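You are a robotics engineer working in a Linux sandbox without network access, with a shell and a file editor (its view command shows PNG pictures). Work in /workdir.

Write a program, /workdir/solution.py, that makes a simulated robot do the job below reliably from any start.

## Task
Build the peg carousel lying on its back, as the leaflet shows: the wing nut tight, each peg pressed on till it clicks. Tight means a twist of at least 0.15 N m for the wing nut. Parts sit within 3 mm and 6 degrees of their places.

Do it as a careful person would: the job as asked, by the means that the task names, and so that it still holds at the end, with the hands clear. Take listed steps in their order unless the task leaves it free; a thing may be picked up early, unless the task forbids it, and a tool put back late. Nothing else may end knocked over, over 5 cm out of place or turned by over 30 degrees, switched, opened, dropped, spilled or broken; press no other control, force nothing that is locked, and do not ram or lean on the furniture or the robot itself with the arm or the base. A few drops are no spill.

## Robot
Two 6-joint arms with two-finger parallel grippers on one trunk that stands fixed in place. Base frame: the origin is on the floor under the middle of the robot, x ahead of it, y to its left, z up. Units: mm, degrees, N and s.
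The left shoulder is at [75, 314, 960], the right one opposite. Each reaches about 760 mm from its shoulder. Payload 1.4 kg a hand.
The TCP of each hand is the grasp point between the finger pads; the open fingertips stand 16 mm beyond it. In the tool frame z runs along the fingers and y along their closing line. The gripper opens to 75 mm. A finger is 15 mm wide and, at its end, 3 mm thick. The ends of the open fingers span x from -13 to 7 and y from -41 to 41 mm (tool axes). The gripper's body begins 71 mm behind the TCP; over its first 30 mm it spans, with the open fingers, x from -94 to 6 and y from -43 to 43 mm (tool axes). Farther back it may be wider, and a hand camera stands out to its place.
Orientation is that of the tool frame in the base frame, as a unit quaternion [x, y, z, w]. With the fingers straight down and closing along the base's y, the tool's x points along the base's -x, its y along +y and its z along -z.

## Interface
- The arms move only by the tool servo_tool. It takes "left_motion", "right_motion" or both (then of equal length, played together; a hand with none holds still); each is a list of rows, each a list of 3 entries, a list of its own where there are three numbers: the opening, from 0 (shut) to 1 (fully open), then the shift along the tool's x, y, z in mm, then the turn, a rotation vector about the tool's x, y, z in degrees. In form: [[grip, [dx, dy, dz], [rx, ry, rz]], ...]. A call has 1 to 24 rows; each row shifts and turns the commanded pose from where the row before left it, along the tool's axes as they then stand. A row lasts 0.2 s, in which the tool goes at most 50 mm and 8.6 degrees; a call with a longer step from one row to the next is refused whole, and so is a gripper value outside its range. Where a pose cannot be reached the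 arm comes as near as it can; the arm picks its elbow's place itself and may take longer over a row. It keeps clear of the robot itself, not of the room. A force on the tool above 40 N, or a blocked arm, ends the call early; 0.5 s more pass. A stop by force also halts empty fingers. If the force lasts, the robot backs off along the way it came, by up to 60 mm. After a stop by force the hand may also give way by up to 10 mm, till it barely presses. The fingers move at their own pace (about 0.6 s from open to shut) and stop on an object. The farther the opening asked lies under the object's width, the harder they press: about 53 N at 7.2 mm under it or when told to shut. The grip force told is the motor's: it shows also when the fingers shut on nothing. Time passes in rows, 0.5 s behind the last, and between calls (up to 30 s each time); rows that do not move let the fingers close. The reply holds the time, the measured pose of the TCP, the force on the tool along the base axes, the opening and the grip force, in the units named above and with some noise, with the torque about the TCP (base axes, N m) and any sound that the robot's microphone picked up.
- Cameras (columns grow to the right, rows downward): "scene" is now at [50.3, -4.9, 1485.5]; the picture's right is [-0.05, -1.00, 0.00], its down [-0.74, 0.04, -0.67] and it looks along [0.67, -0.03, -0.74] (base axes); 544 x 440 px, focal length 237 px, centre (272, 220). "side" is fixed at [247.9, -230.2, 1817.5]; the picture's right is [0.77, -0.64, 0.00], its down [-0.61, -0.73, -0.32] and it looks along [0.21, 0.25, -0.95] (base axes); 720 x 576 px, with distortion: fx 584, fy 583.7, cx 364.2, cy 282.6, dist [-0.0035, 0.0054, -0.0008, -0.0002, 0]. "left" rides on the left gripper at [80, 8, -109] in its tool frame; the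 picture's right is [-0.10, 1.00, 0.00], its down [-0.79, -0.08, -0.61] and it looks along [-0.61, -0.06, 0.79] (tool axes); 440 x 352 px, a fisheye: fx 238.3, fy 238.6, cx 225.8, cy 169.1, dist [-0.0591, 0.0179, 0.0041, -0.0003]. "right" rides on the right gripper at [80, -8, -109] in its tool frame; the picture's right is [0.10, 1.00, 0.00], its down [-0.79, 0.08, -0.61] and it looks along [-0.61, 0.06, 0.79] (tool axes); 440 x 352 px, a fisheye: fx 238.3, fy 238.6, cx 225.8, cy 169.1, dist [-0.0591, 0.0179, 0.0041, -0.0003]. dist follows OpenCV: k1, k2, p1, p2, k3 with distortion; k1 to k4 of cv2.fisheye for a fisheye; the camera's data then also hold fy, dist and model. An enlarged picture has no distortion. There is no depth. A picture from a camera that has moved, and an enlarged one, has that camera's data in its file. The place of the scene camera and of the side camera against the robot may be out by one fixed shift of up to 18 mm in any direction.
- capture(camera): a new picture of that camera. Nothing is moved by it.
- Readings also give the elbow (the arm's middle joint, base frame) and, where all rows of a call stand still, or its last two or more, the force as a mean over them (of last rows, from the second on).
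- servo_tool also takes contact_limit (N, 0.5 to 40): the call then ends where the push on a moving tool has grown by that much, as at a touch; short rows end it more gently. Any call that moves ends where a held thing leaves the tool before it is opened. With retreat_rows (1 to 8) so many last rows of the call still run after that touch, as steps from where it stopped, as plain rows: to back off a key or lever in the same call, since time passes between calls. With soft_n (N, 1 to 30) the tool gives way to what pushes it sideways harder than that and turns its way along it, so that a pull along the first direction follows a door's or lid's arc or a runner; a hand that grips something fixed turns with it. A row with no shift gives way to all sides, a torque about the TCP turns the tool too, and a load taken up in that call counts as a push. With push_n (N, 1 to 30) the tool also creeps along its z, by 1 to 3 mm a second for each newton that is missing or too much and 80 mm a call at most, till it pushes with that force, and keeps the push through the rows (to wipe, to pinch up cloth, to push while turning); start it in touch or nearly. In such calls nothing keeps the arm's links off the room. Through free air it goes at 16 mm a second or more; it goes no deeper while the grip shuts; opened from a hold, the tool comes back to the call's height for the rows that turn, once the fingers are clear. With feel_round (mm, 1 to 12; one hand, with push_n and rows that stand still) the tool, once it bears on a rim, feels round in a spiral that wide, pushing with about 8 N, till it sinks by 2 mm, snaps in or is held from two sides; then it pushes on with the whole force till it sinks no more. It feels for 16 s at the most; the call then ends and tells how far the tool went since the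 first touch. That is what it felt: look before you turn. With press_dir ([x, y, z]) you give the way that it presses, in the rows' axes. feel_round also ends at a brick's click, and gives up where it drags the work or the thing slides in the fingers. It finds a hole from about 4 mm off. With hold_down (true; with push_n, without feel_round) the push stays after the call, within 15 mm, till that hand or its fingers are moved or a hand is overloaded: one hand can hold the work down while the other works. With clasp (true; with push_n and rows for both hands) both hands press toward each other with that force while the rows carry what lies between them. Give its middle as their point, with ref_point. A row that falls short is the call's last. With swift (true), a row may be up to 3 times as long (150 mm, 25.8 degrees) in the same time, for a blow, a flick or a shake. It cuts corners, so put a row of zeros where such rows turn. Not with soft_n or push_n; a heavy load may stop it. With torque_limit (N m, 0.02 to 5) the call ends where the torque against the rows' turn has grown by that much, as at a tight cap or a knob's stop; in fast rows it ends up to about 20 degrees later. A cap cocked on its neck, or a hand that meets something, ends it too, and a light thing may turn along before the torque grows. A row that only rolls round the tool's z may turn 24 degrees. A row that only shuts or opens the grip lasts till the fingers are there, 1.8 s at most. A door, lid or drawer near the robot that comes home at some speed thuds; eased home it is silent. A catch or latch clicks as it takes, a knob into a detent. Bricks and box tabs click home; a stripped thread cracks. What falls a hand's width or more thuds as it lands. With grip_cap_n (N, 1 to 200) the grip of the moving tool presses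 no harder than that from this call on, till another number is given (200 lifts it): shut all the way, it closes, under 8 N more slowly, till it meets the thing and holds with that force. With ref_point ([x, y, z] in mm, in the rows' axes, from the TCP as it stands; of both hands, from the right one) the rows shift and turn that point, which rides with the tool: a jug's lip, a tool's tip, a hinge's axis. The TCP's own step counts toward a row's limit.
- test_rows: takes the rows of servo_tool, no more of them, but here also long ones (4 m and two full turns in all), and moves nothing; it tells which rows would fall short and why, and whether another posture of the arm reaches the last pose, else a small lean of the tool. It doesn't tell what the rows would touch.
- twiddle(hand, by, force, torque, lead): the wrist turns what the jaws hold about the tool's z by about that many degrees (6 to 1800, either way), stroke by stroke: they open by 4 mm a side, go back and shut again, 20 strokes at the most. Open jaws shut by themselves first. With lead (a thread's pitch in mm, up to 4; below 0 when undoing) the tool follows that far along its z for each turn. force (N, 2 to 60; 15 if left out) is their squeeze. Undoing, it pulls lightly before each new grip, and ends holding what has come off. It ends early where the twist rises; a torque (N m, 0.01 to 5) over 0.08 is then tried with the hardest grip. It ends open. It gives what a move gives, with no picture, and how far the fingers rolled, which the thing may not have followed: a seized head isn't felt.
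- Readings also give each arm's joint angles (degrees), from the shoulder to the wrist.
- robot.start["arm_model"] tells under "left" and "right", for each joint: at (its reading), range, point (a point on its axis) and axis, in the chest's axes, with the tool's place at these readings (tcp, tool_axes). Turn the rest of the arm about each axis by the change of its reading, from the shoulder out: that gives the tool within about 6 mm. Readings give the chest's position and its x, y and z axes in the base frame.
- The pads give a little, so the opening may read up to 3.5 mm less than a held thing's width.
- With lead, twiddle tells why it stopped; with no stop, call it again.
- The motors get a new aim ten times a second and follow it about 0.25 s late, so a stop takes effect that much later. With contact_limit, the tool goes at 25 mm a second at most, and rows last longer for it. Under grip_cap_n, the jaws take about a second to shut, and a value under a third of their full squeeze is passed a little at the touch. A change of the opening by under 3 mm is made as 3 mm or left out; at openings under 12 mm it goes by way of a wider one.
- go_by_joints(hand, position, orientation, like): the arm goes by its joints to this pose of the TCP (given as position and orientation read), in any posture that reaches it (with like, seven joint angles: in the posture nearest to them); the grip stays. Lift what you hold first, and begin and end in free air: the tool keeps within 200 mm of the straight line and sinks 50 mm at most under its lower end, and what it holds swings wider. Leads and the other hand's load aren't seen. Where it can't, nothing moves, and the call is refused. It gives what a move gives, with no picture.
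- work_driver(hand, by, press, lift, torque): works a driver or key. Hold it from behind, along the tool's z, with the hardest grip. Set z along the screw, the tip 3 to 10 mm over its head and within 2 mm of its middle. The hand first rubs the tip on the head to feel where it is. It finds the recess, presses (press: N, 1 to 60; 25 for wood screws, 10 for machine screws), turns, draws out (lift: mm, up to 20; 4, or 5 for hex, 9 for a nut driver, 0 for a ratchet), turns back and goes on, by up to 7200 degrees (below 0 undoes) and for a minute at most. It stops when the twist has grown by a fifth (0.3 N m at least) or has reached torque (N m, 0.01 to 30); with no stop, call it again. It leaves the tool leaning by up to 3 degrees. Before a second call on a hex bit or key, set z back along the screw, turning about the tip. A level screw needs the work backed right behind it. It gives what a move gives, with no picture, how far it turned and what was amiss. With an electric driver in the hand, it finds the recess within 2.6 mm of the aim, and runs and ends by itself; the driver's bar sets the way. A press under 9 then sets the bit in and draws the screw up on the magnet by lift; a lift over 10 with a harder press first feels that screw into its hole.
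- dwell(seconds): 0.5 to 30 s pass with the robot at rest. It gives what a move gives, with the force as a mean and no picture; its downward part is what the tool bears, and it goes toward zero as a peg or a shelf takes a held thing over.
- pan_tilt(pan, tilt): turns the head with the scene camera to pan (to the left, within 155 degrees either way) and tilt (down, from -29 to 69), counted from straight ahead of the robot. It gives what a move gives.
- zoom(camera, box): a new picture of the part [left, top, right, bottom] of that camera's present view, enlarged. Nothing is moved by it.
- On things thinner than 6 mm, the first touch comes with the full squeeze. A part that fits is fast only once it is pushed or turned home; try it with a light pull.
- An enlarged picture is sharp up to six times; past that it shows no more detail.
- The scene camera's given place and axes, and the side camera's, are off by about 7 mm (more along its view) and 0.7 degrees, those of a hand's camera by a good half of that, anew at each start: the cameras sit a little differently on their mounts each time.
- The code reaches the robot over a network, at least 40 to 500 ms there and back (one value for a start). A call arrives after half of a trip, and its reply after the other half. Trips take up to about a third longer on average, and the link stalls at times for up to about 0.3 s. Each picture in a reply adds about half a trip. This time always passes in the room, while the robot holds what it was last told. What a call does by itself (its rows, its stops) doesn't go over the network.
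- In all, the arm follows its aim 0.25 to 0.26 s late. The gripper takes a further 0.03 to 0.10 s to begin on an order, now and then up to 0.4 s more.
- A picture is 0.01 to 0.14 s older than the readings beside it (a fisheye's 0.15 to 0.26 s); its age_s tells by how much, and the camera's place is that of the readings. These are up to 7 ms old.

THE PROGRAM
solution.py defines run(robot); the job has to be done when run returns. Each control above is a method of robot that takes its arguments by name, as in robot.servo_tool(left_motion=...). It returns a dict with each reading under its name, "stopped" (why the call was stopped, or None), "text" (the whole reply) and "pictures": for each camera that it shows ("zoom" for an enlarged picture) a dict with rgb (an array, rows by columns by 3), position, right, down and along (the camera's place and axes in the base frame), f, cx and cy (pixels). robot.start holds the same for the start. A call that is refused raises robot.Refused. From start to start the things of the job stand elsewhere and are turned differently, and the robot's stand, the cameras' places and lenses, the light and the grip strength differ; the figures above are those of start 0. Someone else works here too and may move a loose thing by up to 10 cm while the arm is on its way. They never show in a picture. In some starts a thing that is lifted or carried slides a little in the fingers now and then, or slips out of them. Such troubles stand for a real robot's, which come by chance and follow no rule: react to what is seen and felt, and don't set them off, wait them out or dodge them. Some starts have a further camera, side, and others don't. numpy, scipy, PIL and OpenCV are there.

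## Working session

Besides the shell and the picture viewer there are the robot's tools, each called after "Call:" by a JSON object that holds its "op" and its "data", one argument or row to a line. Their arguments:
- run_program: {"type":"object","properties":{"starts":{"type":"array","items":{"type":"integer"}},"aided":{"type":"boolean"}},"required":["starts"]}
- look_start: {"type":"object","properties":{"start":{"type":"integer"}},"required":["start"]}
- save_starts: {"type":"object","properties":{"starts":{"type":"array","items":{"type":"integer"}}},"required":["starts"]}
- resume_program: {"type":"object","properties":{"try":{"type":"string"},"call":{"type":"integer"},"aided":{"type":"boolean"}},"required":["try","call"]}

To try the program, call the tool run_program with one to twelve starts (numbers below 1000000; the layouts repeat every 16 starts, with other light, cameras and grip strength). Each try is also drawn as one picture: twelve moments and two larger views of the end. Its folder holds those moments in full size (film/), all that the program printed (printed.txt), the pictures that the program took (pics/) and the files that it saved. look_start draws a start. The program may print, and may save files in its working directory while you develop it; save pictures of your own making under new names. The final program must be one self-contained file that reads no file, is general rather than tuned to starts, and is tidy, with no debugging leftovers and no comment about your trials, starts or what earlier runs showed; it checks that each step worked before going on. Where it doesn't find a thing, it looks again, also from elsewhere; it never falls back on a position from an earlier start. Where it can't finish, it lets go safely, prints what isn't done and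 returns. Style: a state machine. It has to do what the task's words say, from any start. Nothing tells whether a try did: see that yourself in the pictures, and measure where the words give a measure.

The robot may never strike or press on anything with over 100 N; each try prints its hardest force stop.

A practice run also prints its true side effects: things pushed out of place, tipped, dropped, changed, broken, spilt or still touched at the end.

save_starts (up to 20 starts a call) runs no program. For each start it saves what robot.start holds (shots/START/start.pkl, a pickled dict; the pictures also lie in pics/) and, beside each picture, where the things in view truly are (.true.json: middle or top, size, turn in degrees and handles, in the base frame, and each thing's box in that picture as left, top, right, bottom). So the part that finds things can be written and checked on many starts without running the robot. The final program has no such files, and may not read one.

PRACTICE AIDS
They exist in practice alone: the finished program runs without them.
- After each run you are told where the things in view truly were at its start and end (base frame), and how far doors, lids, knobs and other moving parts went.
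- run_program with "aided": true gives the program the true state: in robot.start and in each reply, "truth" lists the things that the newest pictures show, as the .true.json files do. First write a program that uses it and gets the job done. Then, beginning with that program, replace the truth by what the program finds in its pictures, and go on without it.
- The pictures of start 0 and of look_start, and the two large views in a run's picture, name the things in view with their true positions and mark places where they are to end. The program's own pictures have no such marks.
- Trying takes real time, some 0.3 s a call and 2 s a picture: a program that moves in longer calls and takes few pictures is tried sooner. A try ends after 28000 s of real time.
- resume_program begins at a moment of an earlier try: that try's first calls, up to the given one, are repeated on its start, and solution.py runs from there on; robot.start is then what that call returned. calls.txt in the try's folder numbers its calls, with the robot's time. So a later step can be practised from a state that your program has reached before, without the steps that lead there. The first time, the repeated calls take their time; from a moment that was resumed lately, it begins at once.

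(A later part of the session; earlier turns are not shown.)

```bash
cd /workdir && cat src/h_plan.py src/i_table.py
```

```text
# ---------------------------------------------------------------------------------------------
# The leaflet's steps, and the choice of grasps
# ---------------------------------------------------------------------------------------------
def block_corners(low, high):
    return np.array(list(itertools.product(*zip(low, high))), float)


class Kind:
    """How one kind of part is handled.

    `pinch` is the point of the part that goes between the pads, `depth` how far beyond the TCP it
    lies then. `entry` is the part's height over its seat when it first touches the pin or stud;
    `lookout` higher, it does not hide that seat from the hand's camera."""

    def __init__(self, name, shape, side, pinch, depth, yaws, width, opening, period,
                 entry=0.0, tolerance=0.0, rest=0.0, lookout=25.0, play=(4, 1, 4, 1, 4, 1), focus=None,
                 sways=(0,), rolls=(0,), pitches=(0, 8, 12, 16, 19, 22, 25, 28, 34), easy_pitch=90):
        self.name, self.shape, self.side, self.width, self.opening = name, shape, side, width, opening
        self.period, self.entry, self.tolerance, self.rest, self.play = period, entry, tolerance, rest, play
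        self.lookout, self.sways = lookout, sways
        self.focus = block_corners(*focus) if focus else shape.around(pose(), 5)
        self.grasps = [[pose(pinch, tool_turn(yaw, pitch, r)) @ pose((0, 0, -depth)) for r in (roll, 0)]
                       + [0.1 * pitch + 1.5 * max(0, pitch - easy_pitch) + 0.3 * abs(roll)]
                       for yaw in yaws for pitch in pitches for roll in rolls]

    def variants(self, T):
        """The poses that are as good as this one."""
        return [T @ flat(0, 0, 0, yaw) for yaw in range(0, 360, self.period)]


ALL_ROUND = range(0, 360, 15)
HUBS = Kind("hub", HUB, "left", (0, 0, 32), 6.0, ALL_ROUND, 7.8, 36, 360, pitches=(0, 10, 20, 30, 38))
ARMS = Kind("arm", ARM, "left", (33, 0, 11), 10.0, [0], 13.8, 29, 360, PIN_TOP - ARM_UNDERSIDE, 0.9,
            focus=((-10, -10, 0), (60, 10, 20)), sways=(-4, 0, 4), rolls=(0, -6, 6, -12, 12, -18, 18))
DISCS = Kind("disc", DISC, "right", (0, 0, 5), 11.5, ALL_ROUND, 54.5, 75, 30, CENTRE_STUD_TOP - ARM_TOP, 1.8,
             lookout=70.0, play=(4, 4, 4, 3, 3, 1), pitches=(0, 8, 14, 18, 21, 24, 27, 30))
NUTS = Kind("wing nut", NUT, "right", (0, 0, 16), 9.0, (90, 270), 42.0, 68, 30,
            CENTRE_STUD_TOP - ARM_TOP - DISC_TOP, 1.0, 7.0, play=(1, 4, 4, 4, 2, 6), sways=range(0, 180, 15),
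            pitches=(10, 14, 18, 20, 22, 24, 27, 30))
WINGS = Kind("wing nut", NUT, "right", (0, 0, 16), 9.0, (90, 270), 42.0, 75, 180, pitches=(15, 10, 20, 5, 25, 0, 32))
PEGS = Kind("peg", PEG, "right", (0, 0, 52), 4.0, (0, 180), 12.2, 44, 180, ARM_STUD_TOP - ARM_TOP, 1.1, 7.0,
            lookout=40.0, focus=((-14, -12, -8), (14, 12, 62)), sways=range(0, 180, 20), rolls=(0, -6, 6, -12, 12),
            easy_pitch=16)


class Step:
    """One part's place in the carousel, in the hub's frame, and the step whose part carries it."""

    def __init__(self, kind, seat, carrier=None):
        self.kind, self.seat, self.place, self.carrier = kind, seat, seat, carrier
        self.done, self.tries = False, 0


def leaflet_steps():
    arms = [Step(ARMS, flat(0, 0, 0, slot) @ pose((PIN_RADIUS, 0, 0))) for slot in SLOT_ORDER]
    middle = [Step(DISCS, pose((0, 0, ARM_TOP))), Step(NUTS, pose((0, 0, ARM_TOP + DISC_TOP)))]
    return arms + middle + [Step(PEGS, arm.seat @ pose((ARM_STUD, 0, ARM_TOP)), arm) for arm in arms]


def block(low, high):
    return Solid(block_corners(low, high), HIDDEN, spacing=16)


HAND_BODY = [block((-94, -58, -105), (8, 58, -59)), block((-82, -38, -200), (-6, 38, -105)),
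             block((66, -24, -136), (104, 24, -98)), block((-6, -16, -132), (70, 16, -112))]
BARE_FINGERS = {side: finger_shape(side, HIDDEN) for side in (-1, 1)}
HAND_POINTS = np.vstack([solid.edges[:, 0] for solid in HAND_BODY] + [OPEN_FINGERS.outline])
TRUNK_FRONT, TRUNK_TOP = 165.0, 863.0
PEG_PRESS, SCREW_PRESS = 26.0, 24.0
LEAST_ROOM, RUN_UP, SHOVE, FINGER_TIP = 135.0, 22.0, 32.0, 16.0


def trunk_gap(T):
    """How far the hand stays from the robot's trunk. The robot follows no aim that lies inside it."""
    points = apply(T, HAND_POINTS)
    return np.maximum(points[:, 0] - TRUNK_FRONT, points[:, 2] - TRUNK_TOP).min()


def obstacles(things):
    return np.vstack([np.zeros((0, 3))] + [apply(T, shape.outline) for shape, T in things])


def clearance(T, opening, points):
    """About how far the hand at this pose stays from the points and, but for its fingers, the trays."""
    local = apply(inv(T), points)
    local = local[np.linalg.norm(local - (0, 0, -70), axis=1) < 180]
    gaps = [apply(T, solid.corners)[:, 2].min() - TABLE_Z - 13 for solid in HAND_BODY]
    for solids, y in [(HAND_BODY, 0)] + [(BARE_FINGERS[side], side * opening / 2) for side in (-1, 1)]:
        gaps += [((local - (0, y, 0)) @ solid.planes[:, :3].T + solid.planes[:, 3]).max(1).min(initial=99)
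                 for solid in solids]
    return min(gaps)


def strain(hand, T, opening=0.0, points=None):
    """0 for an easy pose, more for one near the arm's limits or near other things, inf for no pose."""
    margin = hand.chain.margin(T)
    if margin < 6:
        return np.inf
    gap = min(trunk_gap(T) - 8, 20 if points is None else clearance(T, opening, points))
    stretch = max(0, 30 - hand.chain.inverse(T)[2])
    return np.inf if gap < 2 else 0.3 * max(0, 22 - margin) + 0.4 * stretch + 0.6 * max(0, 10 - gap)


def seat_strain(hand, kind, T, points=None):
    """The strain at a seat. A peg needs reach to spare, and room for the aim of its press."""
    cost = strain(hand, T, kind.width + 12, points)
    if kind is PEGS and np.isfinite(cost):
        cost += 0.4 * max(0, 35 - hand.chain.inverse(T)[2])
        cost += 0.8 * max(0, 14 - trunk_gap(hand.pressing(T, (0, 0, 50), PEG_PRESS)))
    return cost


def choose_grasp(hand, kind, part, seats, points, seat_points, failed):
    """The easiest way to take a part and put it in one of the seats: cost, grasp, pose in the hand."""
    best = (np.inf, None, None)
    for grasp, square, cost in sorted(kind.grasps, key=lambda option: option[2]):
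        cost += 4 * sum(np.abs(rotvec(inv(grasp) @ other)).max() < 7 for other in failed)
        if cost < best[0] and np.isfinite(strain(hand, part @ grasp)):
            cost += strain(hand, part @ grasp, kind.opening, points)
            if cost < best[0]:
                cost += min(seat_strain(hand, kind, seat @ square, seat_points) for seat in seats)
                best = min(best, (cost, grasp, inv(square)), key=lambda option: option[0])
    return best


def seat_cost(hand, kind, seat, held=None):
    """How hard it is for a hand to bring a part to this seat, with any grasp or the one it has."""
    if held is not None:
        return min(seat_strain(hand, kind, variant @ inv(held)) for variant in kind.variants(seat))
    best = np.inf
    for grasp, square, cost in kind.grasps:
        if cost < best and np.array_equal(grasp, square):
            best = min(best, cost + seat_strain(hand, kind, seat @ square))
    return best


def hub_way(start, site, turn, count):
    return [flat(*(start[:3, 3] + share * (site - start[:3, 3])), yaw_of(start) + share * turn)
            for share in np.linspace(0, 1, count)]


def overhang(hub, arms, edge):
    """How far the feet of these arms come too near to the table's edge."""
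    return max([0.0] + [edge + 8 - apply(hub @ arm.seat, (ARM_STUD, 0, 0))[0] for arm in arms])


def outer_end(hub, step):
    """Where the part of a step ends on the side away from the hub's middle."""
    return apply(hub @ step.seat, (ARM_LENGTH * (step.kind is ARMS), 0, 0))


def step_cost(hand, table, hub, step, held=None):
    """How hard a step is with the hub at this pose.

    An arm must not come down on a tray, a peg needs the table under its arm's foot, and places
    where a step has failed are better left."""
    if step.carrier and overhang(hub, [step.carrier], table.edge):
        return np.inf
    end = outer_end(hub, step)
    cost = 1.2 * max(0, 9 - tray_gap(table.trays, end)) * (step.kind is ARMS)
    cost += 4 * sum(np.linalg.norm(end - place) < 30 for place in table.awkward)
    return cost + seat_cost(hand, step.kind, hub @ step.seat, held)


def choose_shift(worker, movers, table, site):
    """Which hand takes the hub, how, and by how much it turns it so that the next seats are in reach.

    It is taken by its stud, or by the nut once that is on, and then only turned the way that tightens."""
    steps = table.pending(table.pending()[0].kind)
    kind, handle = table.handle()
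    arms = [step for step in table.steps if step.kind is ARMS]
    mounted = [step for step in arms if step.done]
    points = obstacles(table.strewn() + [thing for thing in table.built() if thing[0] is PEG])
    options = []
    for turn in range(-180, 181, 5) if kind is HUBS else range(-180 * table.tight, 1, 5):
        way = hub_way(table.hub, site, turn, 12)
        costs = [step_cost(worker, table, way[-1], step) for step in steps[:4 if steps[0] in arms else 6]]
        cost = np.minimum(costs, 12).sum() + 10 * (min(costs if steps[0].carrier else costs[:1]) > 5) + abs(turn) / 200
        if mounted and kind is HUBS:
            swept = max(overhang(hub, mounted, table.edge) for hub in way[2:])
            cost += abs(turn) / 100 + overhang(way[-1], arms, table.edge) + swept
        options.append((cost, turn))
    best = (np.inf, None, None, None)
    for cost, turn in sorted(options):
        way = hub_way(table.hub, site, turn, 5 if mounted else 2)
        for hand, (grasp, _, extra) in itertools.product(movers, kind.grasps):
            total = cost + extra + (hand is not worker)
            for hub, near in [(hub, None) for hub in way] + [(way[0], points)]:
                if total < best[0]:
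                    total += strain(hand, hub @ handle @ grasp, kind.opening, near) / 2
            best = min(best, (total, hand, grasp, turn), key=lambda option: option[0])
    if best[1] is None:
        raise Trouble("the hub is out of reach")
    return best[1:]


def choose_stroke(hands, place):
    """The hand and grasp that can turn the nut by half a turn, and the nut's yaw at the end of such a stroke."""
    def margin(hand, T):
        return min(hand.chain.margin(T), trunk_gap(hand.pressing(T, (0, 0, 25), SCREW_PRESS)) - 16)

    best = (3.0, None, None, None)
    for hand, (rank, (grasp, _, _)) in itertools.product(hands, enumerate(WINGS.grasps[:len(WINGS.grasps) // 2])):
        margins = [margin(hand, flat(*place, yaw) @ grasp) for yaw in range(0, 360, 10)]
        worst = ndimage.minimum_filter1d(margins, 21, mode="wrap")
        merit = min(worst.max(), 14) - 0.5 * rank + 2 * (hand.side == WINGS.side)
        if worst.max() > 4:
            best = max(best, (merit, hand, grasp, 10 * worst.argmax() - 90), key=lambda option: option[0])
    return best[1:]


def tray_gap(trays, places):
    """How far places lie outside the nearest tray; below zero on a tray."""
    gaps = [np.full(np.shape(places)[:-1], 999.0)]
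    for tray in trays:
        out = np.abs(apply(inv(tray), places)[..., :2]) - TRAY_HALF + TRAY_CORNER
        gaps.append(np.linalg.norm(np.maximum(out, 0), axis=-1) + np.minimum(out.max(-1), 0) - TRAY_CORNER)
    return np.min(gaps, axis=0)


def site_costs(hands, table, places):
    """How ill places suit the hub: it needs room for the whole carousel, near to the arms that work on it."""
    room = tray_gap(table.trays, places)
    for shape, T in table.strewn():
        if table.floor_at(T[:3, 3]) == TABLE_Z:
            room = np.minimum(room, np.linalg.norm(places[:, None, :2] - apply(T, shape.box)[:, :2], axis=2).min(1) - 5)
    reach = np.max([np.linalg.norm((places - hand.chain.base)[:, :2], axis=1) for hand in hands], axis=0)
    inset = places[:, 0] - table.edge
    return (reach / 10 + np.maximum(0, reach - 440) ** 2 / 50 + 1.0 * np.maximum(0, 350 - places[:, 0])
            + 1.5 * np.maximum(0, 138 - inset) + 20 * np.maximum(0, 112 - inset)
            + 0.6 * np.maximum(0, 168 - room) + 8 * np.maximum(0, 145 - room))


def choose_shove(hand, table):
    """Where the shut fingers begin to push the left tray outward, and by how much they move."""
    tray = max(table.trays, key=lambda T: T[1, 3])
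    outward = heading(90 + wrap(yaw_of(tray), 90))
    tips = tray[:3, 3] - outward * (TRAY_HALF + RUN_UP) + 5 * UP
    way, points = outward * (RUN_UP + SHOVE), obstacles(table.strewn() + table.built())
    poses = [backed_off(pose(tips, tool_turn(yaw, pitch)), FINGER_TIP)
             for yaw in ALL_ROUND for pitch in (0, 10, 20, 30)]
    costs = [strain(hand, T, 0, points) + strain(hand, shifted(T, way)) + angle_between(-UP, T[:3, 2]) / 10
             for T in poses]
    return poses[np.argmin(costs)] if np.isfinite(min(costs)) else None, way


def choose_site(hands, table):
    """The best place for the hub, and how much worse its present place is."""
    places = np.array([(x, y, TABLE_Z) for x in range(300, 600, 3) for y in range(-261, 262, 3)] + [table.hub[:3, 3]])
    costs = site_costs(hands, table, places)
    return places[costs.argmin()], costs[-1] - costs.min()
# ---------------------------------------------------------------------------------------------
# What is known of the things on the table
# ---------------------------------------------------------------------------------------------
MOST_HEAD_ERROR = 36.0


class Part:
    def __init__(self, kind, T):
        self.kind, self.T = kind, T


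class Table:
    def __init__(self, robot):
        self.robot = robot
        self.steps = leaflet_steps()
        self.hub, self.loose, self.trays, self.edge = None, [], [], None
        self.head_error, self.head_errors = np.zeros(3), []
        self.nut = next(step for step in self.steps if step.kind is NUTS)
        self.tight, self.unseen, self.awkward, self.lens = False, [], [], None

    def pending(self, kind=None):
        return [step for step in self.steps if not step.done and kind in (None, step.kind)]

    def riders(self, but=None):
        return [(step.kind.shape, step.place) for step in self.steps if step.done and step is not but]

    def carousel(self):
        return Loaded(HUB, self.riders())

    def built(self, but=None):
        return [(HUB, self.hub)] + [(shape, self.hub @ T) for shape, T in self.riders(but)]

    def strewn(self, but=None):
        return [(part.kind.shape, part.T) for part in self.loose if part is not but]

    def handle(self):
        """What the hub is held by to move it, and where on the hub that is."""
        return (WINGS, self.nut.place) if self.nut.done else (HUBS, pose())

    def floor_at(self, place):
        return TRAY_Z if tray_gap(self.trays, place) < 0 else TABLE_Z

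    def picture(self, xs, ys):
        """An enlarged picture of a part of the table, from the head."""
        corners = np.array(list(itertools.product(xs, ys, (TABLE_Z, TABLE_Z + 60)))) - self.head_error
        box = zoom_box(self.lens, apply(inv(View(self.lens).camera), corners))
        view = View(self.robot.zoom(camera="scene", box=box)["pictures"]["zoom"])
        view.camera = shifted(view.camera, self.head_error)
        return view

    def survey(self, in_hand, close_views=()):
        """Finds the things in the head's pictures and any others. Tells whether the next step has what it needs."""
        self.robot.pan_tilt(pan=0, tilt=58)
        self.lens = self.robot.capture(camera="scene")["pictures"]["scene"]
        whole = self.picture((120, 720), (-540, 540))
        rise = (whole.camera[2, 3] - TABLE_Z) * (1 / find_trays(whole)[1] - 1) * UP
        self.head_error, whole.camera = self.head_error + rise, shifted(whole.camera, rise)
        self.trays, self.edge = find_trays(whole)[0], find_table_edge(whole)
        middle, left, right = (self.picture((230, 690), ys) for ys in ((-210, 210), (90, 500), (-500, -90)))
        hubs = (spot_hub(view, self.carousel()) for view in (middle, left, right, *close_views))
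        self.hub, self.loose = next((hub for hub in hubs if hub is not None), None), []
        if self.hub is None:
            return False
        self.check_seats(in_hand)
        for kind in (PEGS, DISCS, NUTS, ARMS):
            views = ([left, middle, right] if kind is ARMS else [right, middle, left]) + list(close_views)
            wanted = len(self.pending(kind)) - (kind is in_hand)
            unseen = [step for step in self.unseen if step.kind is kind]
            found = spot(views, kind.shape, wanted + len(unseen), self.floor_at, self.built() + self.strewn())
            self.loose += [Part(kind, upright(T, self.floor_at(apply(T, kind.shape.middle)))) for T in found]
            for step in unseen[:max(0, len(found) - wanted)]:
                step.done = False
        self.tight &= self.nut.done
        for view in (middle, left, right):  # dbg
            show(view, self.built() + self.strewn(), "survey", index=True)  # dbg
        for view in close_views:  # dbg
            show(view, self.built() + self.strewn(), "close", index=True)  # dbg
        return all(step.kind in [in_hand] + [part.kind for part in self.loose] for step in self.pending()[:1])

    def check_seats(self, in_hand):
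        """Notes mounted parts that are not to be seen, and a part that has fallen into its seat."""
        view = self.picture(*(self.hub[:2, 3, None] + (-140, 140)))
        hub = fit_shape(view, self.carousel(), self.hub, (4, 4, 5, 1, 1, 2), reaches=(10,) + NARROW).T

        def seated(step):
            others = [(Loaded(HUB, self.riders(step)), hub)]
            starts = [hub @ step.place @ flat(0, 0, 0, yaw) for yaw in step.kind.sways]
            return max(fit_shape(view, step.kind.shape, T, (2, 2, 1.5, 0.5, 0.5, 3), others, NARROW).merit()
                       for T in starts)

        self.unseen = [step for step in self.steps if step.done and seated(step) < 0.45]
        trace("seated", [(int(step.done), round(seated(step), 2)) for step in self.steps])  # dbg
        show(view, [(self.carousel(), hub)], "seats")  # dbg
        for step in self.pending()[:1]:
            step.done = step.kind not in (PEGS, in_hand) and seated(step) > 0.65

    def correct(self, by):
        """Takes in how far from the head's sighting a hand has found a thing, and shifts the rest to match."""
        if np.linalg.norm((self.head_error + by)[:2]) < MOST_HEAD_ERROR:
            self.head_errors.append(self.head_error + by)
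            change = (np.median(self.head_errors[-3:], axis=0) - self.head_error) * (1, 1, 0)
            self.head_error, self.edge = self.head_error + change, self.edge + change[0]
            self.trays = [shifted(tray, change) for tray in self.trays]
            for part in self.loose:
                part.T = shifted(part.T, change)
```

```bash
cd /workdir && sed -n 1,290p src/j_job.py
```

```text
# ---------------------------------------------------------------------------------------------
# The state machine: each state is a method that returns the next one
# ---------------------------------------------------------------------------------------------
MOST_TROUBLES, MOST_SHIFTS, MOST_STROKES, MOST_PLANS = 6, 6, 36, 120
HOVER, FLEX = 4.5, 0.7
PEG_PRESSES, MOST_LEAD = (8, 13, 17, 20, 23, 26, 29, 32), 140.0
SEARCH_PLACES = np.array([(370, 330), (540, 330), (540, 110), (370, 110)])
TIGHT_TWIST, OVER_WINGS, MOST_CREEP = 0.23, 22.0, 15.0
SLIDES = [pose((x, 0, z), about(1, swing)) for x in range(-12, 13, 4) for z in (-4, 0, 4) for swing in (-8, 0, 8)]
PEG_AIMS = (0.3, 0.3, 1.8, -1.2)


class Job:
    def __init__(self, robot):
        self.robot, self.table = robot, Table(robot)
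        self.hands = {side: Hand(robot, side) for side in ("left", "right")}
        self.hand = self.hands["left"]
        self.task = self.step = self.part = self.held = self.base = self.turn = None
        self.stroke = self.home = self.located = None
        self.arm_height, self.touch = TABLE_Z, 0.0
        self.troubles = self.shifts = self.strokes = self.plans = 0
        self.twists, self.failed, self.shoved = [0.1], [], False

    def run(self):
        state = self.survey
        state = DBG.get("state") or state  # dbg
        while state is not None:
            trace("STATE", state.__name__)  # dbg
            checkpoint(self, state)  # dbg
            try:
                state = state()
            except (Trouble, self.robot.Refused) as trouble:
                print(f"{state.__name__}: {trouble}")
                trace("TROUBLE", trouble)  # dbg
                self.troubles += 1
                state = self.recover if self.troubles < MOST_TROUBLES + 3 else None
        undone = [step.kind.name for step in self.table.steps if not step.done or step in self.table.unseen]
        undone += ["tightening the wing nut"] * (not self.table.tight)
        print("Not done: " + ", ".join(undone) if undone else "The carousel is built.")

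    # ----- helpers ---------------------------------------------------------------------------
    @property
    def height(self):
        """A height at which the hand in use, and what it holds, passes over everything."""
        return 850.0 if self.hand.side == "left" and self.table.pending(ARMS) else 905.0

    def site(self):
        return choose_site(self.hands.values() if not self.table.tight else [self.hands[PEGS.side]], self.table)

    def in_hand(self):
        return [(self.step.kind.shape, self.hand.tool @ self.held)] if self.part else []

    def sight(self, shape, guess, radius, others=(), turns=(0,), level=True):
        """Finds an upright thing with the camera of the hand in use."""
        others, fit = list(others) + self.in_hand(), Fit(guess)
        for radius in (radius, radius + 18):
            if not fit.good(0.5):
                view = self.hand.look(shape.around(guess, radius + 8))
                fit = find_shape(view, shape, guess, radius, others, turns)
                if radius > 25 and fit.good(0.4):
                    view = self.hand.look(shape.around(fit.T, 8))
                    fit = find_shape(view, shape, fit.T, 4, others)
        show(view, [(shape, fit.T)], f"sight {fit.share:.2f}", others)  # dbg
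        if not fit.good(0.5):
            raise Trouble("a part is not where it was seen before")
        T = upright(self.hand.level_by(fit, guess[2, 3]), guess[2, 3]) if level else upright(fit.T, fit.T[2, 3])
        trace("sight", fit.share, fit.count, "raw", (fit.T - guess)[:3, 3], "now", (T - guess)[:2, 3], wrap(yaw_of(T) - yaw_of(guess)), "zero", self.hand.chain.zero)  # dbg
        return T

    def sight_hub(self, radius, turns=(-6, 0, 6)):
        table = self.table
        table.hub = self.sight(table.carousel(), table.hub, radius, turns=turns)

    def sight_nut(self, turns):
        table = self.table
        nut = self.sight(NUT, table.hub @ table.nut.place, 9, turns=turns, level=False)
        table.hub = flat(*nut[:2, 3], TABLE_Z, yaw_of(table.hub))
        table.nut.place = inv(table.hub) @ nut
        return nut

    def close_in(self, kind, grasp):
        """From just short of a grasp, goes in and grips."""
        hand = self.hand
        hand.move(hand.line(backed_off(grasp, 15)), pace=0.2)
        hand.steer(backed_off(grasp, 15), 2.0)
        hand.move(hand.line(grasp), pace=0.12)
        self.take(kind, grasp)

    def take(self, kind, grasp):
        hand = self.hand
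        hand.steer(grasp, 1.2)
        trace("grasp error", (inv(grasp) @ hand.tool)[:3, 3], rotvec(inv(grasp) @ hand.tool))  # dbg
        hand.grip(0)
        trace("width", hand.width)  # dbg
        if not -4.5 < hand.width - kind.width < 2.5:
            raise Trouble(f"the fingers have missed the {kind.name}")

    def let_go(self, opening, back=30.0):
        hand = self.hand
        hand.relax()
        hand.grip(opening)
        self.held = self.part = None
        hand.clicked = False
        if back:
            hand.move(hand.line(shifted(hand.tool, back * UP)), pace=0.2)

    @property
    def seat(self):
        carrier = self.step.carrier
        return self.base @ (inv(carrier.seat) if carrier else pose()) @ self.step.seat @ self.turn

    def measure_held(self, slack):
        """Finds the held part in a close picture, also where it has slid or swung between the pads."""
        hand, kind = self.hand, self.step.kind
        part, others = hand.tool @ self.held, self.table.built()
        view = hand.look(apply(part, kind.focus))
        fit = fit_shape(view, kind.shape, part, slack, others, (20, 12, 8, 5, 3, 2.5))
        if not fit.good(0.7):
            fit = max([fit] + [fit_shape(view, kind.shape, hand.tool @ slide @ self.held, kind.play, others,
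                                         (12, 8, 5, 3, 2.5)) for slide in SLIDES], key=Fit.merit)
        show(view, [(kind.shape, fit.T)], f"held {fit.share:.2f}", others)  # dbg
        if not fit.good(0.46, 25):
            raise Trouble(f"the {kind.name} is not to be seen in the fingers")
        trace("held", fit.share, fit.count, (inv(part) @ fit.T)[:3, 3], rotvec(inv(part) @ fit.T))  # dbg
        self.held = inv(hand.tool) @ fit.T

    def measure_hub(self, first):
        table, hand, others = self.table, self.hand, self.in_hand()
        if first:
            view = hand.look(HUB.around(table.hub, 24))
            fit = find_shape(view, table.carousel(), table.hub, 22, others, (-4, 0, 4), (10, 10, 3, 1, 1, 6))
            show(view, [(table.carousel(), fit.T)], f"first {fit.share:.2f}", others)  # dbg
            table.hub = fit.T
        view = hand.look(HUB.around(table.hub, 6))
        slack = (8, 8, 8, 3, 3, 6) if first else (6, 6, 3, 1, 1, 4)
        fit = find_shape(view, table.carousel(), table.hub, 4, others, (-4, 0, 4), slack)
        show(view, [(table.carousel(), fit.T)], f"hub {fit.share:.2f}", others)  # dbg
        trace("hub fit", fit.share, fit.count)  # dbg
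        if not fit.good(0.38):
            raise Trouble("the hub is not where it was seen before")
        self.base = table.hub = hand.level_by(fit, TABLE_Z) if first else fit.T

    def measure_arm(self, first):
        """Finds the arm that is to carry the peg. Its height is not taken from the picture, and its
        lengthwise place only where its end shows, which a peg close over it may hide."""
        table, arm = self.table, self.step.carrier
        others = self.in_hand() + table.built(arm)
        guess = upright(table.hub @ arm.place, self.arm_height)
        view = self.hand.look(apply(guess, ring(40 if first else 36, ARM_TOP, (ARM_STUD - 16, 0))))

        def best_fit(alongs, asides, slack):
            starts = [guess @ flat(along, aside / 2, 0, 0.3 * aside) for along in alongs for aside in asides]
            return max((fit_shape(view, ARM, T, (slack, 2, 0.1, 0.1, 0.1, 2), others, (12, 8, 5, 3, 2.5))
                        for T in starts), key=Fit.surplus)

        if first:
            fit = best_fit((0, -4, 4, -8, 8), range(-24, 25, 4), 2.0)
        else:
            fit, free = best_fit([0], (0, -3, 3), 0.2), best_fit((0, -2.5, 2.5), (0, -3, 3), 1.5)
            fit = free if free.surplus() > fit.surplus() + 6 else fit
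        show(view, [(ARM, fit.T)], f"arm {fit.share:.2f}", others)  # dbg
        trace("arm fit", fit.share, fit.count, (inv(guess @ pose((96, 0, 17))) @ fit.T @ pose((96, 0, 17)))[:2, 3], yaw_of(inv(guess) @ fit.T))  # dbg
        if not fit.good(0.5, 30):
            raise Trouble("an arm is not where it was seen before")
        self.take_arm(fit.T)

    def take_arm(self, T):
        """Takes in the pose of the peg's arm, which has some play in its slot."""
        table, arm = self.table, self.step.carrier
        self.base = upright(T, self.arm_height)
        arm.place = arm.seat @ flat(0, 0, 0, np.clip(yaw_of(inv(table.hub @ arm.seat) @ T), -5, 5))
        self.step.place = arm.place @ inv(arm.seat) @ self.step.seat
        table.hub = upright(T @ inv(arm.place), TABLE_Z)

    def feel_arm(self, rise):
        """Takes in that touch has found the arm this much higher than it was thought."""
        self.arm_height = np.clip(self.arm_height + np.clip(rise, -3.5, 3.5), TABLE_Z - 5, TABLE_Z + 4)
        trace("feel", rise, "arm height", self.arm_height)  # dbg

    @property
    def offset(self):
        """The held part's pose from its seat."""
        return inv(self.seat) @ self.hand.tool @ self.held

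    def measure(self, first=False, down=False):
        """Finds the held part and what it goes onto, unless it is down on an arm, which it then hides."""
        kind = self.step.kind
        self.measure_held(kind.play if first else np.minimum(kind.play, 1.0))
        if not self.step.carrier:
            self.measure_hub(first)
        elif not down:
            self.measure_arm(first)
        trace("measure off", self.offset[:3, 3], rotvec(self.offset), "base", self.base[2, 3], np.degrees(self.base[:2, 2]), true_offset(self), "zero", self.hand.chain.zero)  # dbg

    def landing(self, height):
        """The turn of the shoulder alone that brings the part to this height over its seat, and its pose then."""
        hand = self.hand
        turns = np.arange(-5, 8, 0.05)
        poses = [inv(self.seat) @ hand.chain.forward(hand.joints + turn * SHOULDER) @ self.held
                 for turn in turns]
        best = int(np.argmin([abs(T[2, 3] - height) for T in poses]))
        return turns[best], poses[best]

    # ----- states ----------------------------------------------------------------------------
    def survey(self):
        """With both hands aside, finds everything with the head's camera."""
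        for hand in self.hands.values():
            hand.park(905.0)
            if hand.opening and not hand.mount_known:
                hand.find_fingers()
        self.located = None
        return self.plan if self.table.survey(self.part and self.part.kind) else self.search

    def search(self):
        """Looks for what the head has not found with the hands' cameras, from over the table."""
        views = []
        for hand in self.hands.values():
            for x, y in SEARCH_PLACES * (1, np.sign(hand.chain.base[1])):
                over = pose((x, y, TABLE_Z), tool_turn(0, 15))
                hand.move(hand.route(hand.chain.within_reach(backed_off(over, 185)), 905.0))
                views.append(hand.look(ring(140, TABLE_Z, (x, y))))
            hand.park(905.0)
        if not self.table.survey(self.part and self.part.kind, views):
            raise Trouble("the hub or the next part is nowhere to be seen standing")
        return self.plan

    def plan(self):
        """Chooses the next task and the hand for it."""
        table = self.table
        self.plans += 1
        if self.plans > MOST_PLANS:
            self.troubles = max(self.troubles, MOST_TROUBLES)
            raise Trouble("the job makes no headway")
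        if table.nut.done and not table.tight:
            self.step, self.task = table.nut, self.reach_nut
            hand = choose_stroke(self.hands.values(), (table.hub @ table.nut.place)[:3, 3])[0]
            if hand is None:
                worker = self.hands[NUTS.side]
                hand, self.task = choose_shift(worker, self.hands.values(), table, self.site()[0])[0], self.shift_hub
        elif table.pending():
            kind = table.pending()[0].kind
            hand, self.task = self.hands[kind.side], self.fetch
            options = table.pending(kind) if kind is PEGS else table.pending()[:1]
            held = self.held if self.part and self.part.kind is kind else None
            costs = [step_cost(hand, table, table.hub, step, held) for step in options]
            self.step = options[int(np.argmin(costs))]
            site, loss = self.site()
            trace("plan", kind.name, np.array(costs), table.hub[:2, 3], yaw_of(table.hub), "site", site[:2], loss, "edge", table.edge)  # dbg
            patience = self.shifts + bool(self.part)
            ill_placed = kind in (ARMS, DISCS) and loss > (60 if table.riders() else 12) + 20 * patience
            if not (self.shoved or table.riders()) and tray_gap(table.trays, site) < LEAST_ROOM:
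                self.task = self.make_room
            elif (ill_placed and apart(pose(site), table.hub) > 10) or min(costs) > 6 + 4 * patience:
                hand, self.task = choose_shift(hand, self.hands.values(), table, site)[0], self.shift_hub
            elif held is not None:
                self.task = self.carry
        else:
            return self.inspect
        if self.part and self.task != self.carry:
            hand, self.task = self.hand, self.put_back
        if hand is not self.hand:
            self.hand.park(905.0)
            self.hand = hand
        return self.task if self.located is hand else self.locate

    def locate(self):
        """Finds the hub with the hand's own camera, which ties the head's view to that hand."""
        table, hand, before = self.table, self.hand, self.table.hub
        poses = [pose(before[:3, 3], tool_turn(yaw, pitch)) @ pose((-15, 0, 0))
                 for yaw in ALL_ROUND for pitch in (0, 12, 24, 36)]
        poses = [backed_off(T, (T[2, 3] - self.height) / T[2, 2]) for T in poses]
        hand.move(hand.route(min(poses, key=lambda T: strain(hand, T) + angle_between(-UP, T[:3, 2]) / 10
                                 + abs(hand.chain.inverse(T)[5]) / 50), self.height))
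        hand.reset_aim()
        self.sight_hub(48)
        if self.located is not hand:
            table.head_errors.clear()
            table.correct((table.hub - before)[:3, 3])
        if table.nut.done and not self.part:
            self.sight_nut(NUTS.sways)
        self.located = hand
        return self.task if apart(before, table.hub) < 25 else self.plan

    def make_room(self):
        """Pushes a tray a little aside, once, where the two leave the carousel too little room."""
        hand, self.shoved = self.hand, True
        start, way = choose_shove(hand, self.table)
        if start is None:
            return self.plan
        hand.opening = 0.0
```

```bash
cd /workdir && sed -n 290,570p src/j_job.py
```

```text
        hand.opening = 0.0
        hand.move(hand.route(shifted(start, 30 * UP), self.height))
        hand.move(hand.line(shifted(start, 6 * UP)), pace=0.2)
        hand.steer(start, 2.0, (0, 0, FINGER_TIP))
        hand.move(hand.line(shifted(start, way)), pace=0.08)
        trace("shoved", (hand.tool - start)[:3, 3], hand.force)  # dbg
        hand.move(hand.line(shifted(hand.tool, 40 * UP - 0.15 * way)), pace=0.3)
        hand.grip(FULL_OPENING)
        return self.survey

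    def shift_hub(self):
        """Puts the hub where there is room, turned so that the next seats can be reached."""
        table, hand = self.table, self.hand
        self.shifts += 1
        if self.shifts > MOST_SHIFTS:
            raise Trouble("the hub will not stay within reach")
        kind, site = table.handle()[0], self.site()[0]
        grasp, turn = choose_shift(self.hands[self.step.kind.side], [hand], table, site)[1:]
        target = flat(*site, yaw_of(table.hub) + turn)
        trace("shift", hand.side, table.hub[:2, 3], yaw_of(table.hub), "to", target[:2, 3], yaw_of(target), "grasp", rotvec(grasp @ pose(turn=tool_turn(0).T)))  # dbg
        hand.opening = kind.opening
        hand.move(hand.route(backed_off(table.hub @ table.handle()[1] @ grasp, 32), self.height))
        hand.reset_aim()
        self.sight_hub(18)
        if kind is WINGS:
            self.sight_nut((-8, 0, 8))
        self.close_in(kind, table.hub @ table.handle()[1] @ grasp)
        grasp = inv(table.hub) @ hand.tool
        if table.riders():
            way = hub_way(table.hub, site, turn + 3.0 * np.sign(turn) * (kind is HUBS), 20) + [target]
            hand.move(hand.line(*(shifted(hub, -1.0 * UP) @ grasp for hub in way)), pace=0.45)
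        else:
            hand.move(hand.route(shifted(target, 12 * UP) @ grasp, hand.tool[2, 3] + 45), pace=0.5)
            hand.move(hand.line(shifted(target, -5 * UP) @ grasp), pace=0.08)
        table.hub = upright(hand.tool @ inv(grasp), TABLE_Z)
        self.let_go(kind.opening, 45)
        self.sight_hub(16, (-12, -6, 0, 6, 12))
        trace("hub off target", (inv(target) @ table.hub)[:2, 3], yaw_of(inv(target) @ table.hub))  # dbg
        return self.plan

    def fetch(self):
        """Takes a part for the step in hand."""
        table, hand, kind = self.table, self.hand, self.step.kind
        seats = kind.variants(table.hub @ self.step.seat)

        def best_grasp(part):
            return choose_grasp(hand, kind, part.T, seats, obstacles(table.strewn(part) + table.built()),
                                obstacles(table.strewn(part) + [b for b in table.built() if b[0] is PEG]), self.failed)

        parts = [part for part in table.loose if part.kind is kind]
        part = min(parts, key=lambda part: best_grasp(part)[0] + apart(part.T, table.hub) / 200, default=None)
        if part is None or best_grasp(part)[1] is None:
            raise Trouble(f"no {kind.name} is to be had")
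        hand.opening = kind.opening
        hand.move(hand.route(backed_off(part.T @ best_grasp(part)[1], 60), self.height))
        hand.reset_aim()
        seen = self.sight(kind.shape, part.T, 25, turns=kind.sways)
        table.correct((seen - part.T)[:3, 3])
        part.T = seen
        cost, grasp, held = best_grasp(part)
        trace("grasp", kind.name, part.T[:2, 3], cost, grasp is not None and rotvec(grasp @ pose(turn=tool_turn(0).T)))  # dbg
        if grasp is None:
            raise Trouble(f"the {kind.name} is out of reach")
        self.failed.append(grasp)
        if row_share(hand.tool, backed_off(part.T @ grasp, 50)) > 2.5:
            hand.move(hand.route(backed_off(part.T @ grasp, 50), self.height))
        hand.move(hand.line(backed_off(part.T @ grasp, 50), backed_off(part.T @ grasp, 28)), pace=0.5)
        hand.steer(backed_off(part.T @ grasp, 28), 5.0)
        part.T = self.sight(kind.shape, part.T, 4, table.strewn(part))
        if apart(part.T, seen) > 12:
            raise Trouble(f"the {kind.name} has moved")
        self.close_in(kind, part.T @ grasp)
        table.loose.remove(part)
        self.part, self.held = part, held @ pose(((inv(hand.tool @ held) @ part.T)[:3, 3] * (1, 0, 1)))
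        self.task = self.carry
        return self.locate if kind is PEGS else self.carry

    def carry(self):
        """Brings the part over its seat, high enough to see what is under it."""
        table, hand, kind = self.table, self.hand, self.step.kind
        seat, points = table.hub @ self.step.seat, obstacles(table.strewn())
        if step_cost(hand, table, table.hub, self.step, self.held) > 16 + 4 * self.shifts:
            return self.plan
        self.turn = min(kind.variants(pose()), key=lambda turn: [
            seat_strain(hand, kind, seat @ turn @ inv(self.held), near) for near in (points, None)])
        self.arm_height = TABLE_Z - 1
        hand.move(hand.route(shifted(seat @ self.turn, (kind.entry + kind.lookout) * UP) @ inv(self.held), self.height))
        return self.look_down

    def look_down(self):
        """From well above the seat, finds how the part lies in the fingers and where it has to go."""
        self.hand.reset_aim()
        self.measure(first=True)
        return self.align

    def align(self):
        """Hovers so that lowering the shoulder alone will put the part on its pin or stud."""
        hand, kind = self.hand, self.step.kind
        meet = kind.entry + (PEG_AIMS[self.step.tries % len(PEG_AIMS)] if kind is PEGS else -1.0)
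        for attempt in range(6):
            entry = self.seat @ pose((0, 0, meet))
            joints = hand.chain.inverse(entry @ inv(self.held))
            lever = np.linalg.norm((entry[:3, 3] - hand.chain.base)[:2]) - SHOULDER_OUT
            hover = hand.chain.forward(joints - SHOULDER * np.degrees((kind.entry + HOVER - meet) / lever))
            if row_share(hand.tool, hover) > 0.2:
                hand.move(hand.line(shifted(hover, 3 * UP)), pace=0.15)
            hand.steer(hover, 0.6 * kind.tolerance, apply(self.held, (0, 0, 0)))
            self.measure()
            off = self.landing(meet)[1]
            trace("landing", off[:2, 3], rotvec(off))  # dbg
            lined_up = np.linalg.norm(off[:2, 3]) < kind.tolerance * (1 + 0.15 * attempt)
            if lined_up and np.abs(rotvec(off)).max() < 2.5 and self.offset[2, 3] > kind.entry + 1.5:
                return self.insert
        raise Trouble(f"the {kind.name} will not line up")

    def insert(self):
        """Lowers the part onto its pin or stud, and looks whether it has gone down."""
        hand, kind = self.hand, self.step.kind
        hand.clicked = False
        aim = hand.joints
        for turn in (self.landing(kind.entry - 4)[0] + FRICTION_BAND[1] + 0.3, 0.7, 0.7):
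            if self.offset[2, 3] > kind.entry - 2:
                hand.send([aim + SHOULDER * turn * share for share in (1 / 3, 2 / 3, 1, 1, 1)])
                aim = aim + SHOULDER * turn
                trace("entered", self.offset[:3, 3], hand.force)  # dbg
        for push in (2, 6):
            if self.offset[2, 3] < kind.entry - 2 or kind is PEGS:
                hand.move(hand.line(shifted(hand.tool, (kind.rest - push - self.offset[2, 3]) * UP)), pace=0.05)
            self.measure(down=True)
            self.touch = self.offset[2, 3]
            if kind is PEGS or not kind.rest + 3.5 < self.touch < kind.entry - 3:
                break
        trace("force", hand.force)  # dbg
        if kind is PEGS:
            return self.press if self.touch < kind.entry + 1 else self.lift_off
        return self.release if self.touch < kind.rest + 3.5 else self.lift_off

    def lift_off(self):
        """Lifts a part that has not gone home, to line it up again."""
        hand, kind = self.hand, self.step.kind
        if kind is PEGS:
            self.feel_arm(self.touch + FLEX - kind.entry)
        hand.move(hand.line(shifted(hand.tool, (kind.entry + kind.lookout - self.offset[2, 3]) * UP)), 0.15)
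        self.step.tries += 1
        if self.step.tries % len(PEG_AIMS) == 0:
            self.table.awkward += [outer_end(self.table.hub, self.step)] * 2
            raise Trouble(f"the {kind.name} will not go down")
        return self.look_down

    def press(self):
        """Presses the peg harder and harder till it clicks."""
        hand = self.hand
        joints = hand.joints
        for force in PEG_PRESSES:
            aim = joints + hand.give(joints, self.held[:3, 3], -force * UP)
            if np.linalg.norm((hand.nominal.forward(aim) - hand.read)[:3, 3]) > MOST_LEAD:
                break
            hand.send([aim] * 3)
            trace("press", force, hand.force, self.offset[:3, 3])  # dbg
            if hand.clicked:
                return self.release
        hand.send([joints] * 3)
        self.measure(down=True)
        home = self.offset[2, 3] < self.touch - 6 and np.linalg.norm(self.offset[:2, 3]) < 3
        return self.release if home else self.lift_off

    def release(self):
        """Lets go, and checks that the part has stayed on its seat."""
        table, hand, step = self.table, self.hand, self.step
        place = self.seat if step.carrier else hand.tool @ self.held
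        self.let_go(step.kind.width + 16, 22)
        table.hub = upright(table.hub, TABLE_Z)
        if step is table.nut:
            step.place = inv(table.hub) @ upright(place, place[2, 3])
        view = hand.look(step.kind.shape.around(place, 8))
        fit = find_shape(view, step.kind.shape, place, 8, table.built(), slack=(4, 4, 4, 3, 3, 6))
        show(view, [(step.kind.shape, fit.T)], f"released {fit.share:.2f}", table.built())  # dbg
        trace("released", fit.share, fit.count, (inv(place) @ fit.T)[:3, 3], rotvec(inv(place) @ fit.T))  # dbg
        step.done = fit.good(0.5, 25) or step.kind is PEGS
        if not fit.good(0.5, 25):
            raise Trouble(f"the {step.kind.name} is not to be seen on its seat")
        self.troubles, self.shifts, self.failed = 0, 0, []
        return self.plan

    def reach_nut(self):
        """Brings the open fingers over the nut."""
        table, hand = self.table, self.hand
        nut = table.hub @ table.nut.place
        grasp, end = self.stroke = choose_stroke([hand], nut[:3, 3])[1:]
        if grasp is None:
            return self.plan
        trace("stroke", hand.side, rotvec(grasp @ pose(turn=tool_turn(90).T)), end)  # dbg
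        hand.opening = FULL_OPENING
        hand.move(hand.route(flat(*nut[:3, 3] + 30 * UP, end + 90) @ grasp, nut[2, 3] + 70))
        self.sight_hub(16)
        self.home = self.sight_nut(range(-90, 90, 10))[:3, 3]
        return self.screw

    def screw(self):
        """One stroke on the wing nut, pressing down so that the table holds the carousel against the twist.

        The carousel creeps meanwhile, so each stroke also leans toward where it stood at first."""
        table, hand, (grasp, end) = self.table, self.hand, self.stroke
        self.strokes += 1
        if self.strokes > MOST_STROKES:
            raise Trouble("the wing nut does not get tight")
        nut = table.hub @ table.nut.place
        start = end + 10 + (yaw_of(nut) - end - 10) % 180
        now = end + 90 + wrap(yaw_of(hand.tool @ inv(grasp)) - end - 90)
        over = nut[:3, 3] + OVER_WINGS * UP
        hand.move(hand.line(*(flat(*over, yaw) @ grasp for yaw in np.linspace(now, start, 12))), pace=0.85)
        hand.reset_aim()
        nut = self.sight_nut((-8, 0, 8))
        start += wrap(yaw_of(nut) - start, 180)
        hand.move(hand.line(*(flat(*nut[:3, 3] + z * UP, start) @ grasp for z in (OVER_WINGS - 4, 1))), pace=0.15)
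        self.take(WINGS, flat(*nut[:3, 3], start) @ grasp)
        axis = (hand.tool @ inv(grasp))[:3, 3]
        homeward = np.clip(self.home - axis, -8, 8) * (1, 1, 0) / 180
        trace("homeward", homeward * 180)  # dbg
        load = (inv(grasp)[:3, 3], -SCREW_PRESS * UP)
        hand.move([hand.joints] * 3, load=load)
        yaws = np.linspace(start, end, int((start - end) / 36) + 2)
        for first, last in zip(yaws, yaws[1:]):
            way = [flat(*axis + (start - yaw) * homeward, yaw) @ grasp for yaw in np.linspace(first, last, 6)[1:]]
            hand.move([hand.chain.inverse(T) for T in way], 0.85, load)
            self.twists.append(hand.twist)
            table.tight = hand.twist - np.median(self.twists) > TIGHT_TWIST
            if table.tight:
                break
        trace("twists", np.array(self.twists[-len(yaws) + 1:]) * 100, "force", hand.force, "z", nut[2, 3])  # dbg
        table.nut.place = flat(*table.nut.place[:3, 3], yaw_of(inv(table.hub) @ hand.tool @ inv(grasp)))
        self.let_go(FULL_OPENING, OVER_WINGS + 3)
        if table.tight:
            return self.survey
        return self.screw if apart(nut, pose(self.home)) < MOST_CREEP else self.plan

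    def put_back(self):
        """Sets the held part down where it came from; a peg goes beside the pin that it stood on."""
        table, hand, part = self.table, self.hand, self.part
        places = [shifted(part.T, 20 * (part.kind is PEGS) * heading(yaw)) for yaw in ALL_ROUND]
        place = min(places, key=lambda T: tray_gap(table.trays, T[:3, 3]))
        hand.move(hand.route(shifted(place, 12 * UP) @ inv(self.held), self.height))
        hand.steer(shifted(place, 12 * UP) @ inv(self.held), 1.0, self.held[:3, 3])
        hand.move(hand.line(shifted(place, -3 * UP) @ inv(self.held)), pace=0.05)
        self.let_go(part.kind.opening)
        return self.survey if self.troubles < MOST_TROUBLES else self.leave

    def recover(self):
        """After a trouble: keeps a part that is still held for one more look round, else frees the hand."""
        hand = self.hand
        hand.relax()
        if self.part and hand.width > self.part.kind.width - 5:
            if self.part.kind is PEGS and hand.clicked:
                return self.release
            return self.survey if self.troubles == 1 else self.put_back
        trace("TRUTH", [(t["name"], t["centre"], t["yaw"], t["tilt"]) for _, _, t in true_poses()])  # dbg
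        if not hand.opening:
            self.let_go(hand.width + 16)
        return self.survey if self.troubles < MOST_TROUBLES else self.leave

    def inspect(self):
        """With the hands clear, looks whether every part is in its place."""
        following = self.survey()
        return following if self.table.pending() else None

    def leave(self):
        for hand in self.hands.values():
            hand.park(905.0)


def run(robot):
    Job(robot).run()
```

```bash
cd /workdir && ls runs/041_start109 && cat runs/041_start109/printed.txt && ls runs/041_start109/pics | wc -l && tail -150 runs/041_start109/calls.txt | cut -c1-150 | head -100
```

```text
calls.txt
film
film.png
pics
printed.txt
solution.py
align: the arm is not to be seen in the fingers
align: the arm will not line up
fetch: no arm is to be had
fetch: no arm is to be had
fetch: no arm is to be had
fetch: no arm is to be had
fetch: no arm is to be had
fetch: no arm is to be had
Not done: arm, arm, disc, wing nut, peg, peg, peg, peg, peg, peg, tightening the wing nut
278
333 558.5 s go_by_joints
334 558.7 s zoom
335 560.6 s servo_tool
336 560.9 s zoom
337 562.6 s servo_tool
338 564.0 s servo_tool
339 565.8 s servo_tool
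340 567.2 s servo_tool
341 568.6 s servo_tool
342 570.0 s servo_tool
343 571.6 s servo_tool
344 576.9 s servo_tool
345 577.9 s go_by_joints
346 578.1 s zoom
347 578.6 s zoom
348 579.3 s zoom
349 581.4 s servo_tool
350 582.8 s servo_tool
351 583.1 s zoom
352 583.6 s zoom
353 585.6 s servo_tool
354 587.6 s servo_tool
355 587.9 s zoom
356 588.4 s zoom
357 589.6 s servo_tool
358 591.0 s servo_tool
359 593.0 s servo_tool
360 593.3 s zoom
361 598.5 s servo_tool
362 599.5 s go_by_joints
363 599.8 s zoom
364 601.7 s servo_tool
365 601.9 s zoom
366 603.8 s servo_tool
367 605.6 s servo_tool
368 607.0 s servo_tool
369 608.4 s servo_tool
370 609.8 s servo_tool
371 615.0 s servo_tool
372 616.0 s go_by_joints
373 616.3 s zoom
374 616.8 s zoom
375 617.5 s zoom
376 619.5 s servo_tool
377 620.9 s servo_tool
378 622.3 s servo_tool
379 623.7 s servo_tool
380 624.0 s zoom
381 624.5 s zoom
382 626.5 s servo_tool
383 628.3 s servo_tool
384 628.6 s zoom
385 629.0 s zoom
386 630.3 s servo_tool
387 631.6 s servo_tool
388 633.5 s servo_tool
389 633.7 s zoom
390 637.5 s servo_tool
391 638.5 s go_by_joints
392 638.8 s zoom
393 640.8 s servo_tool
394 642.2 s servo_tool
395 644.0 s servo_tool
396 645.4 s servo_tool
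397 646.8 s servo_tool
398 648.2 s servo_tool
399 653.8 s servo_tool
400 658.2 s servo_tool
401 659.2 s servo_tool
402 660.6 s servo_tool
403 663.0 s servo_tool
404 663.3 s zoom
405 665.1 s servo_tool
406 670.8 s servo_tool
407 672.8 s servo_tool
408 674.0 s pan_tilt
409 674.3 s capture
410 674.7 s zoom
411 676.3 s zoom
412 676.7 s zoom
413 677.2 s zoom
414 678.4 s zoom
415 686.3 s servo_tool
416 688.3 s servo_tool
417 689.3 s go_by_joints
418 689.6 s zoom
419 690.4 s zoom
420 691.9 s servo_tool
421 697.5 s servo_tool
422 699.5 s servo_tool
423 700.8 s pan_tilt
424 701.1 s capture
425 701.5 s zoom
426 703.1 s zoom
427 703.5 s zoom
428 703.9 s zoom
429 705.2 s zoom
430 713.0 s servo_tool
431 715.0 s servo_tool
432 716.0 s go_by_joints
```

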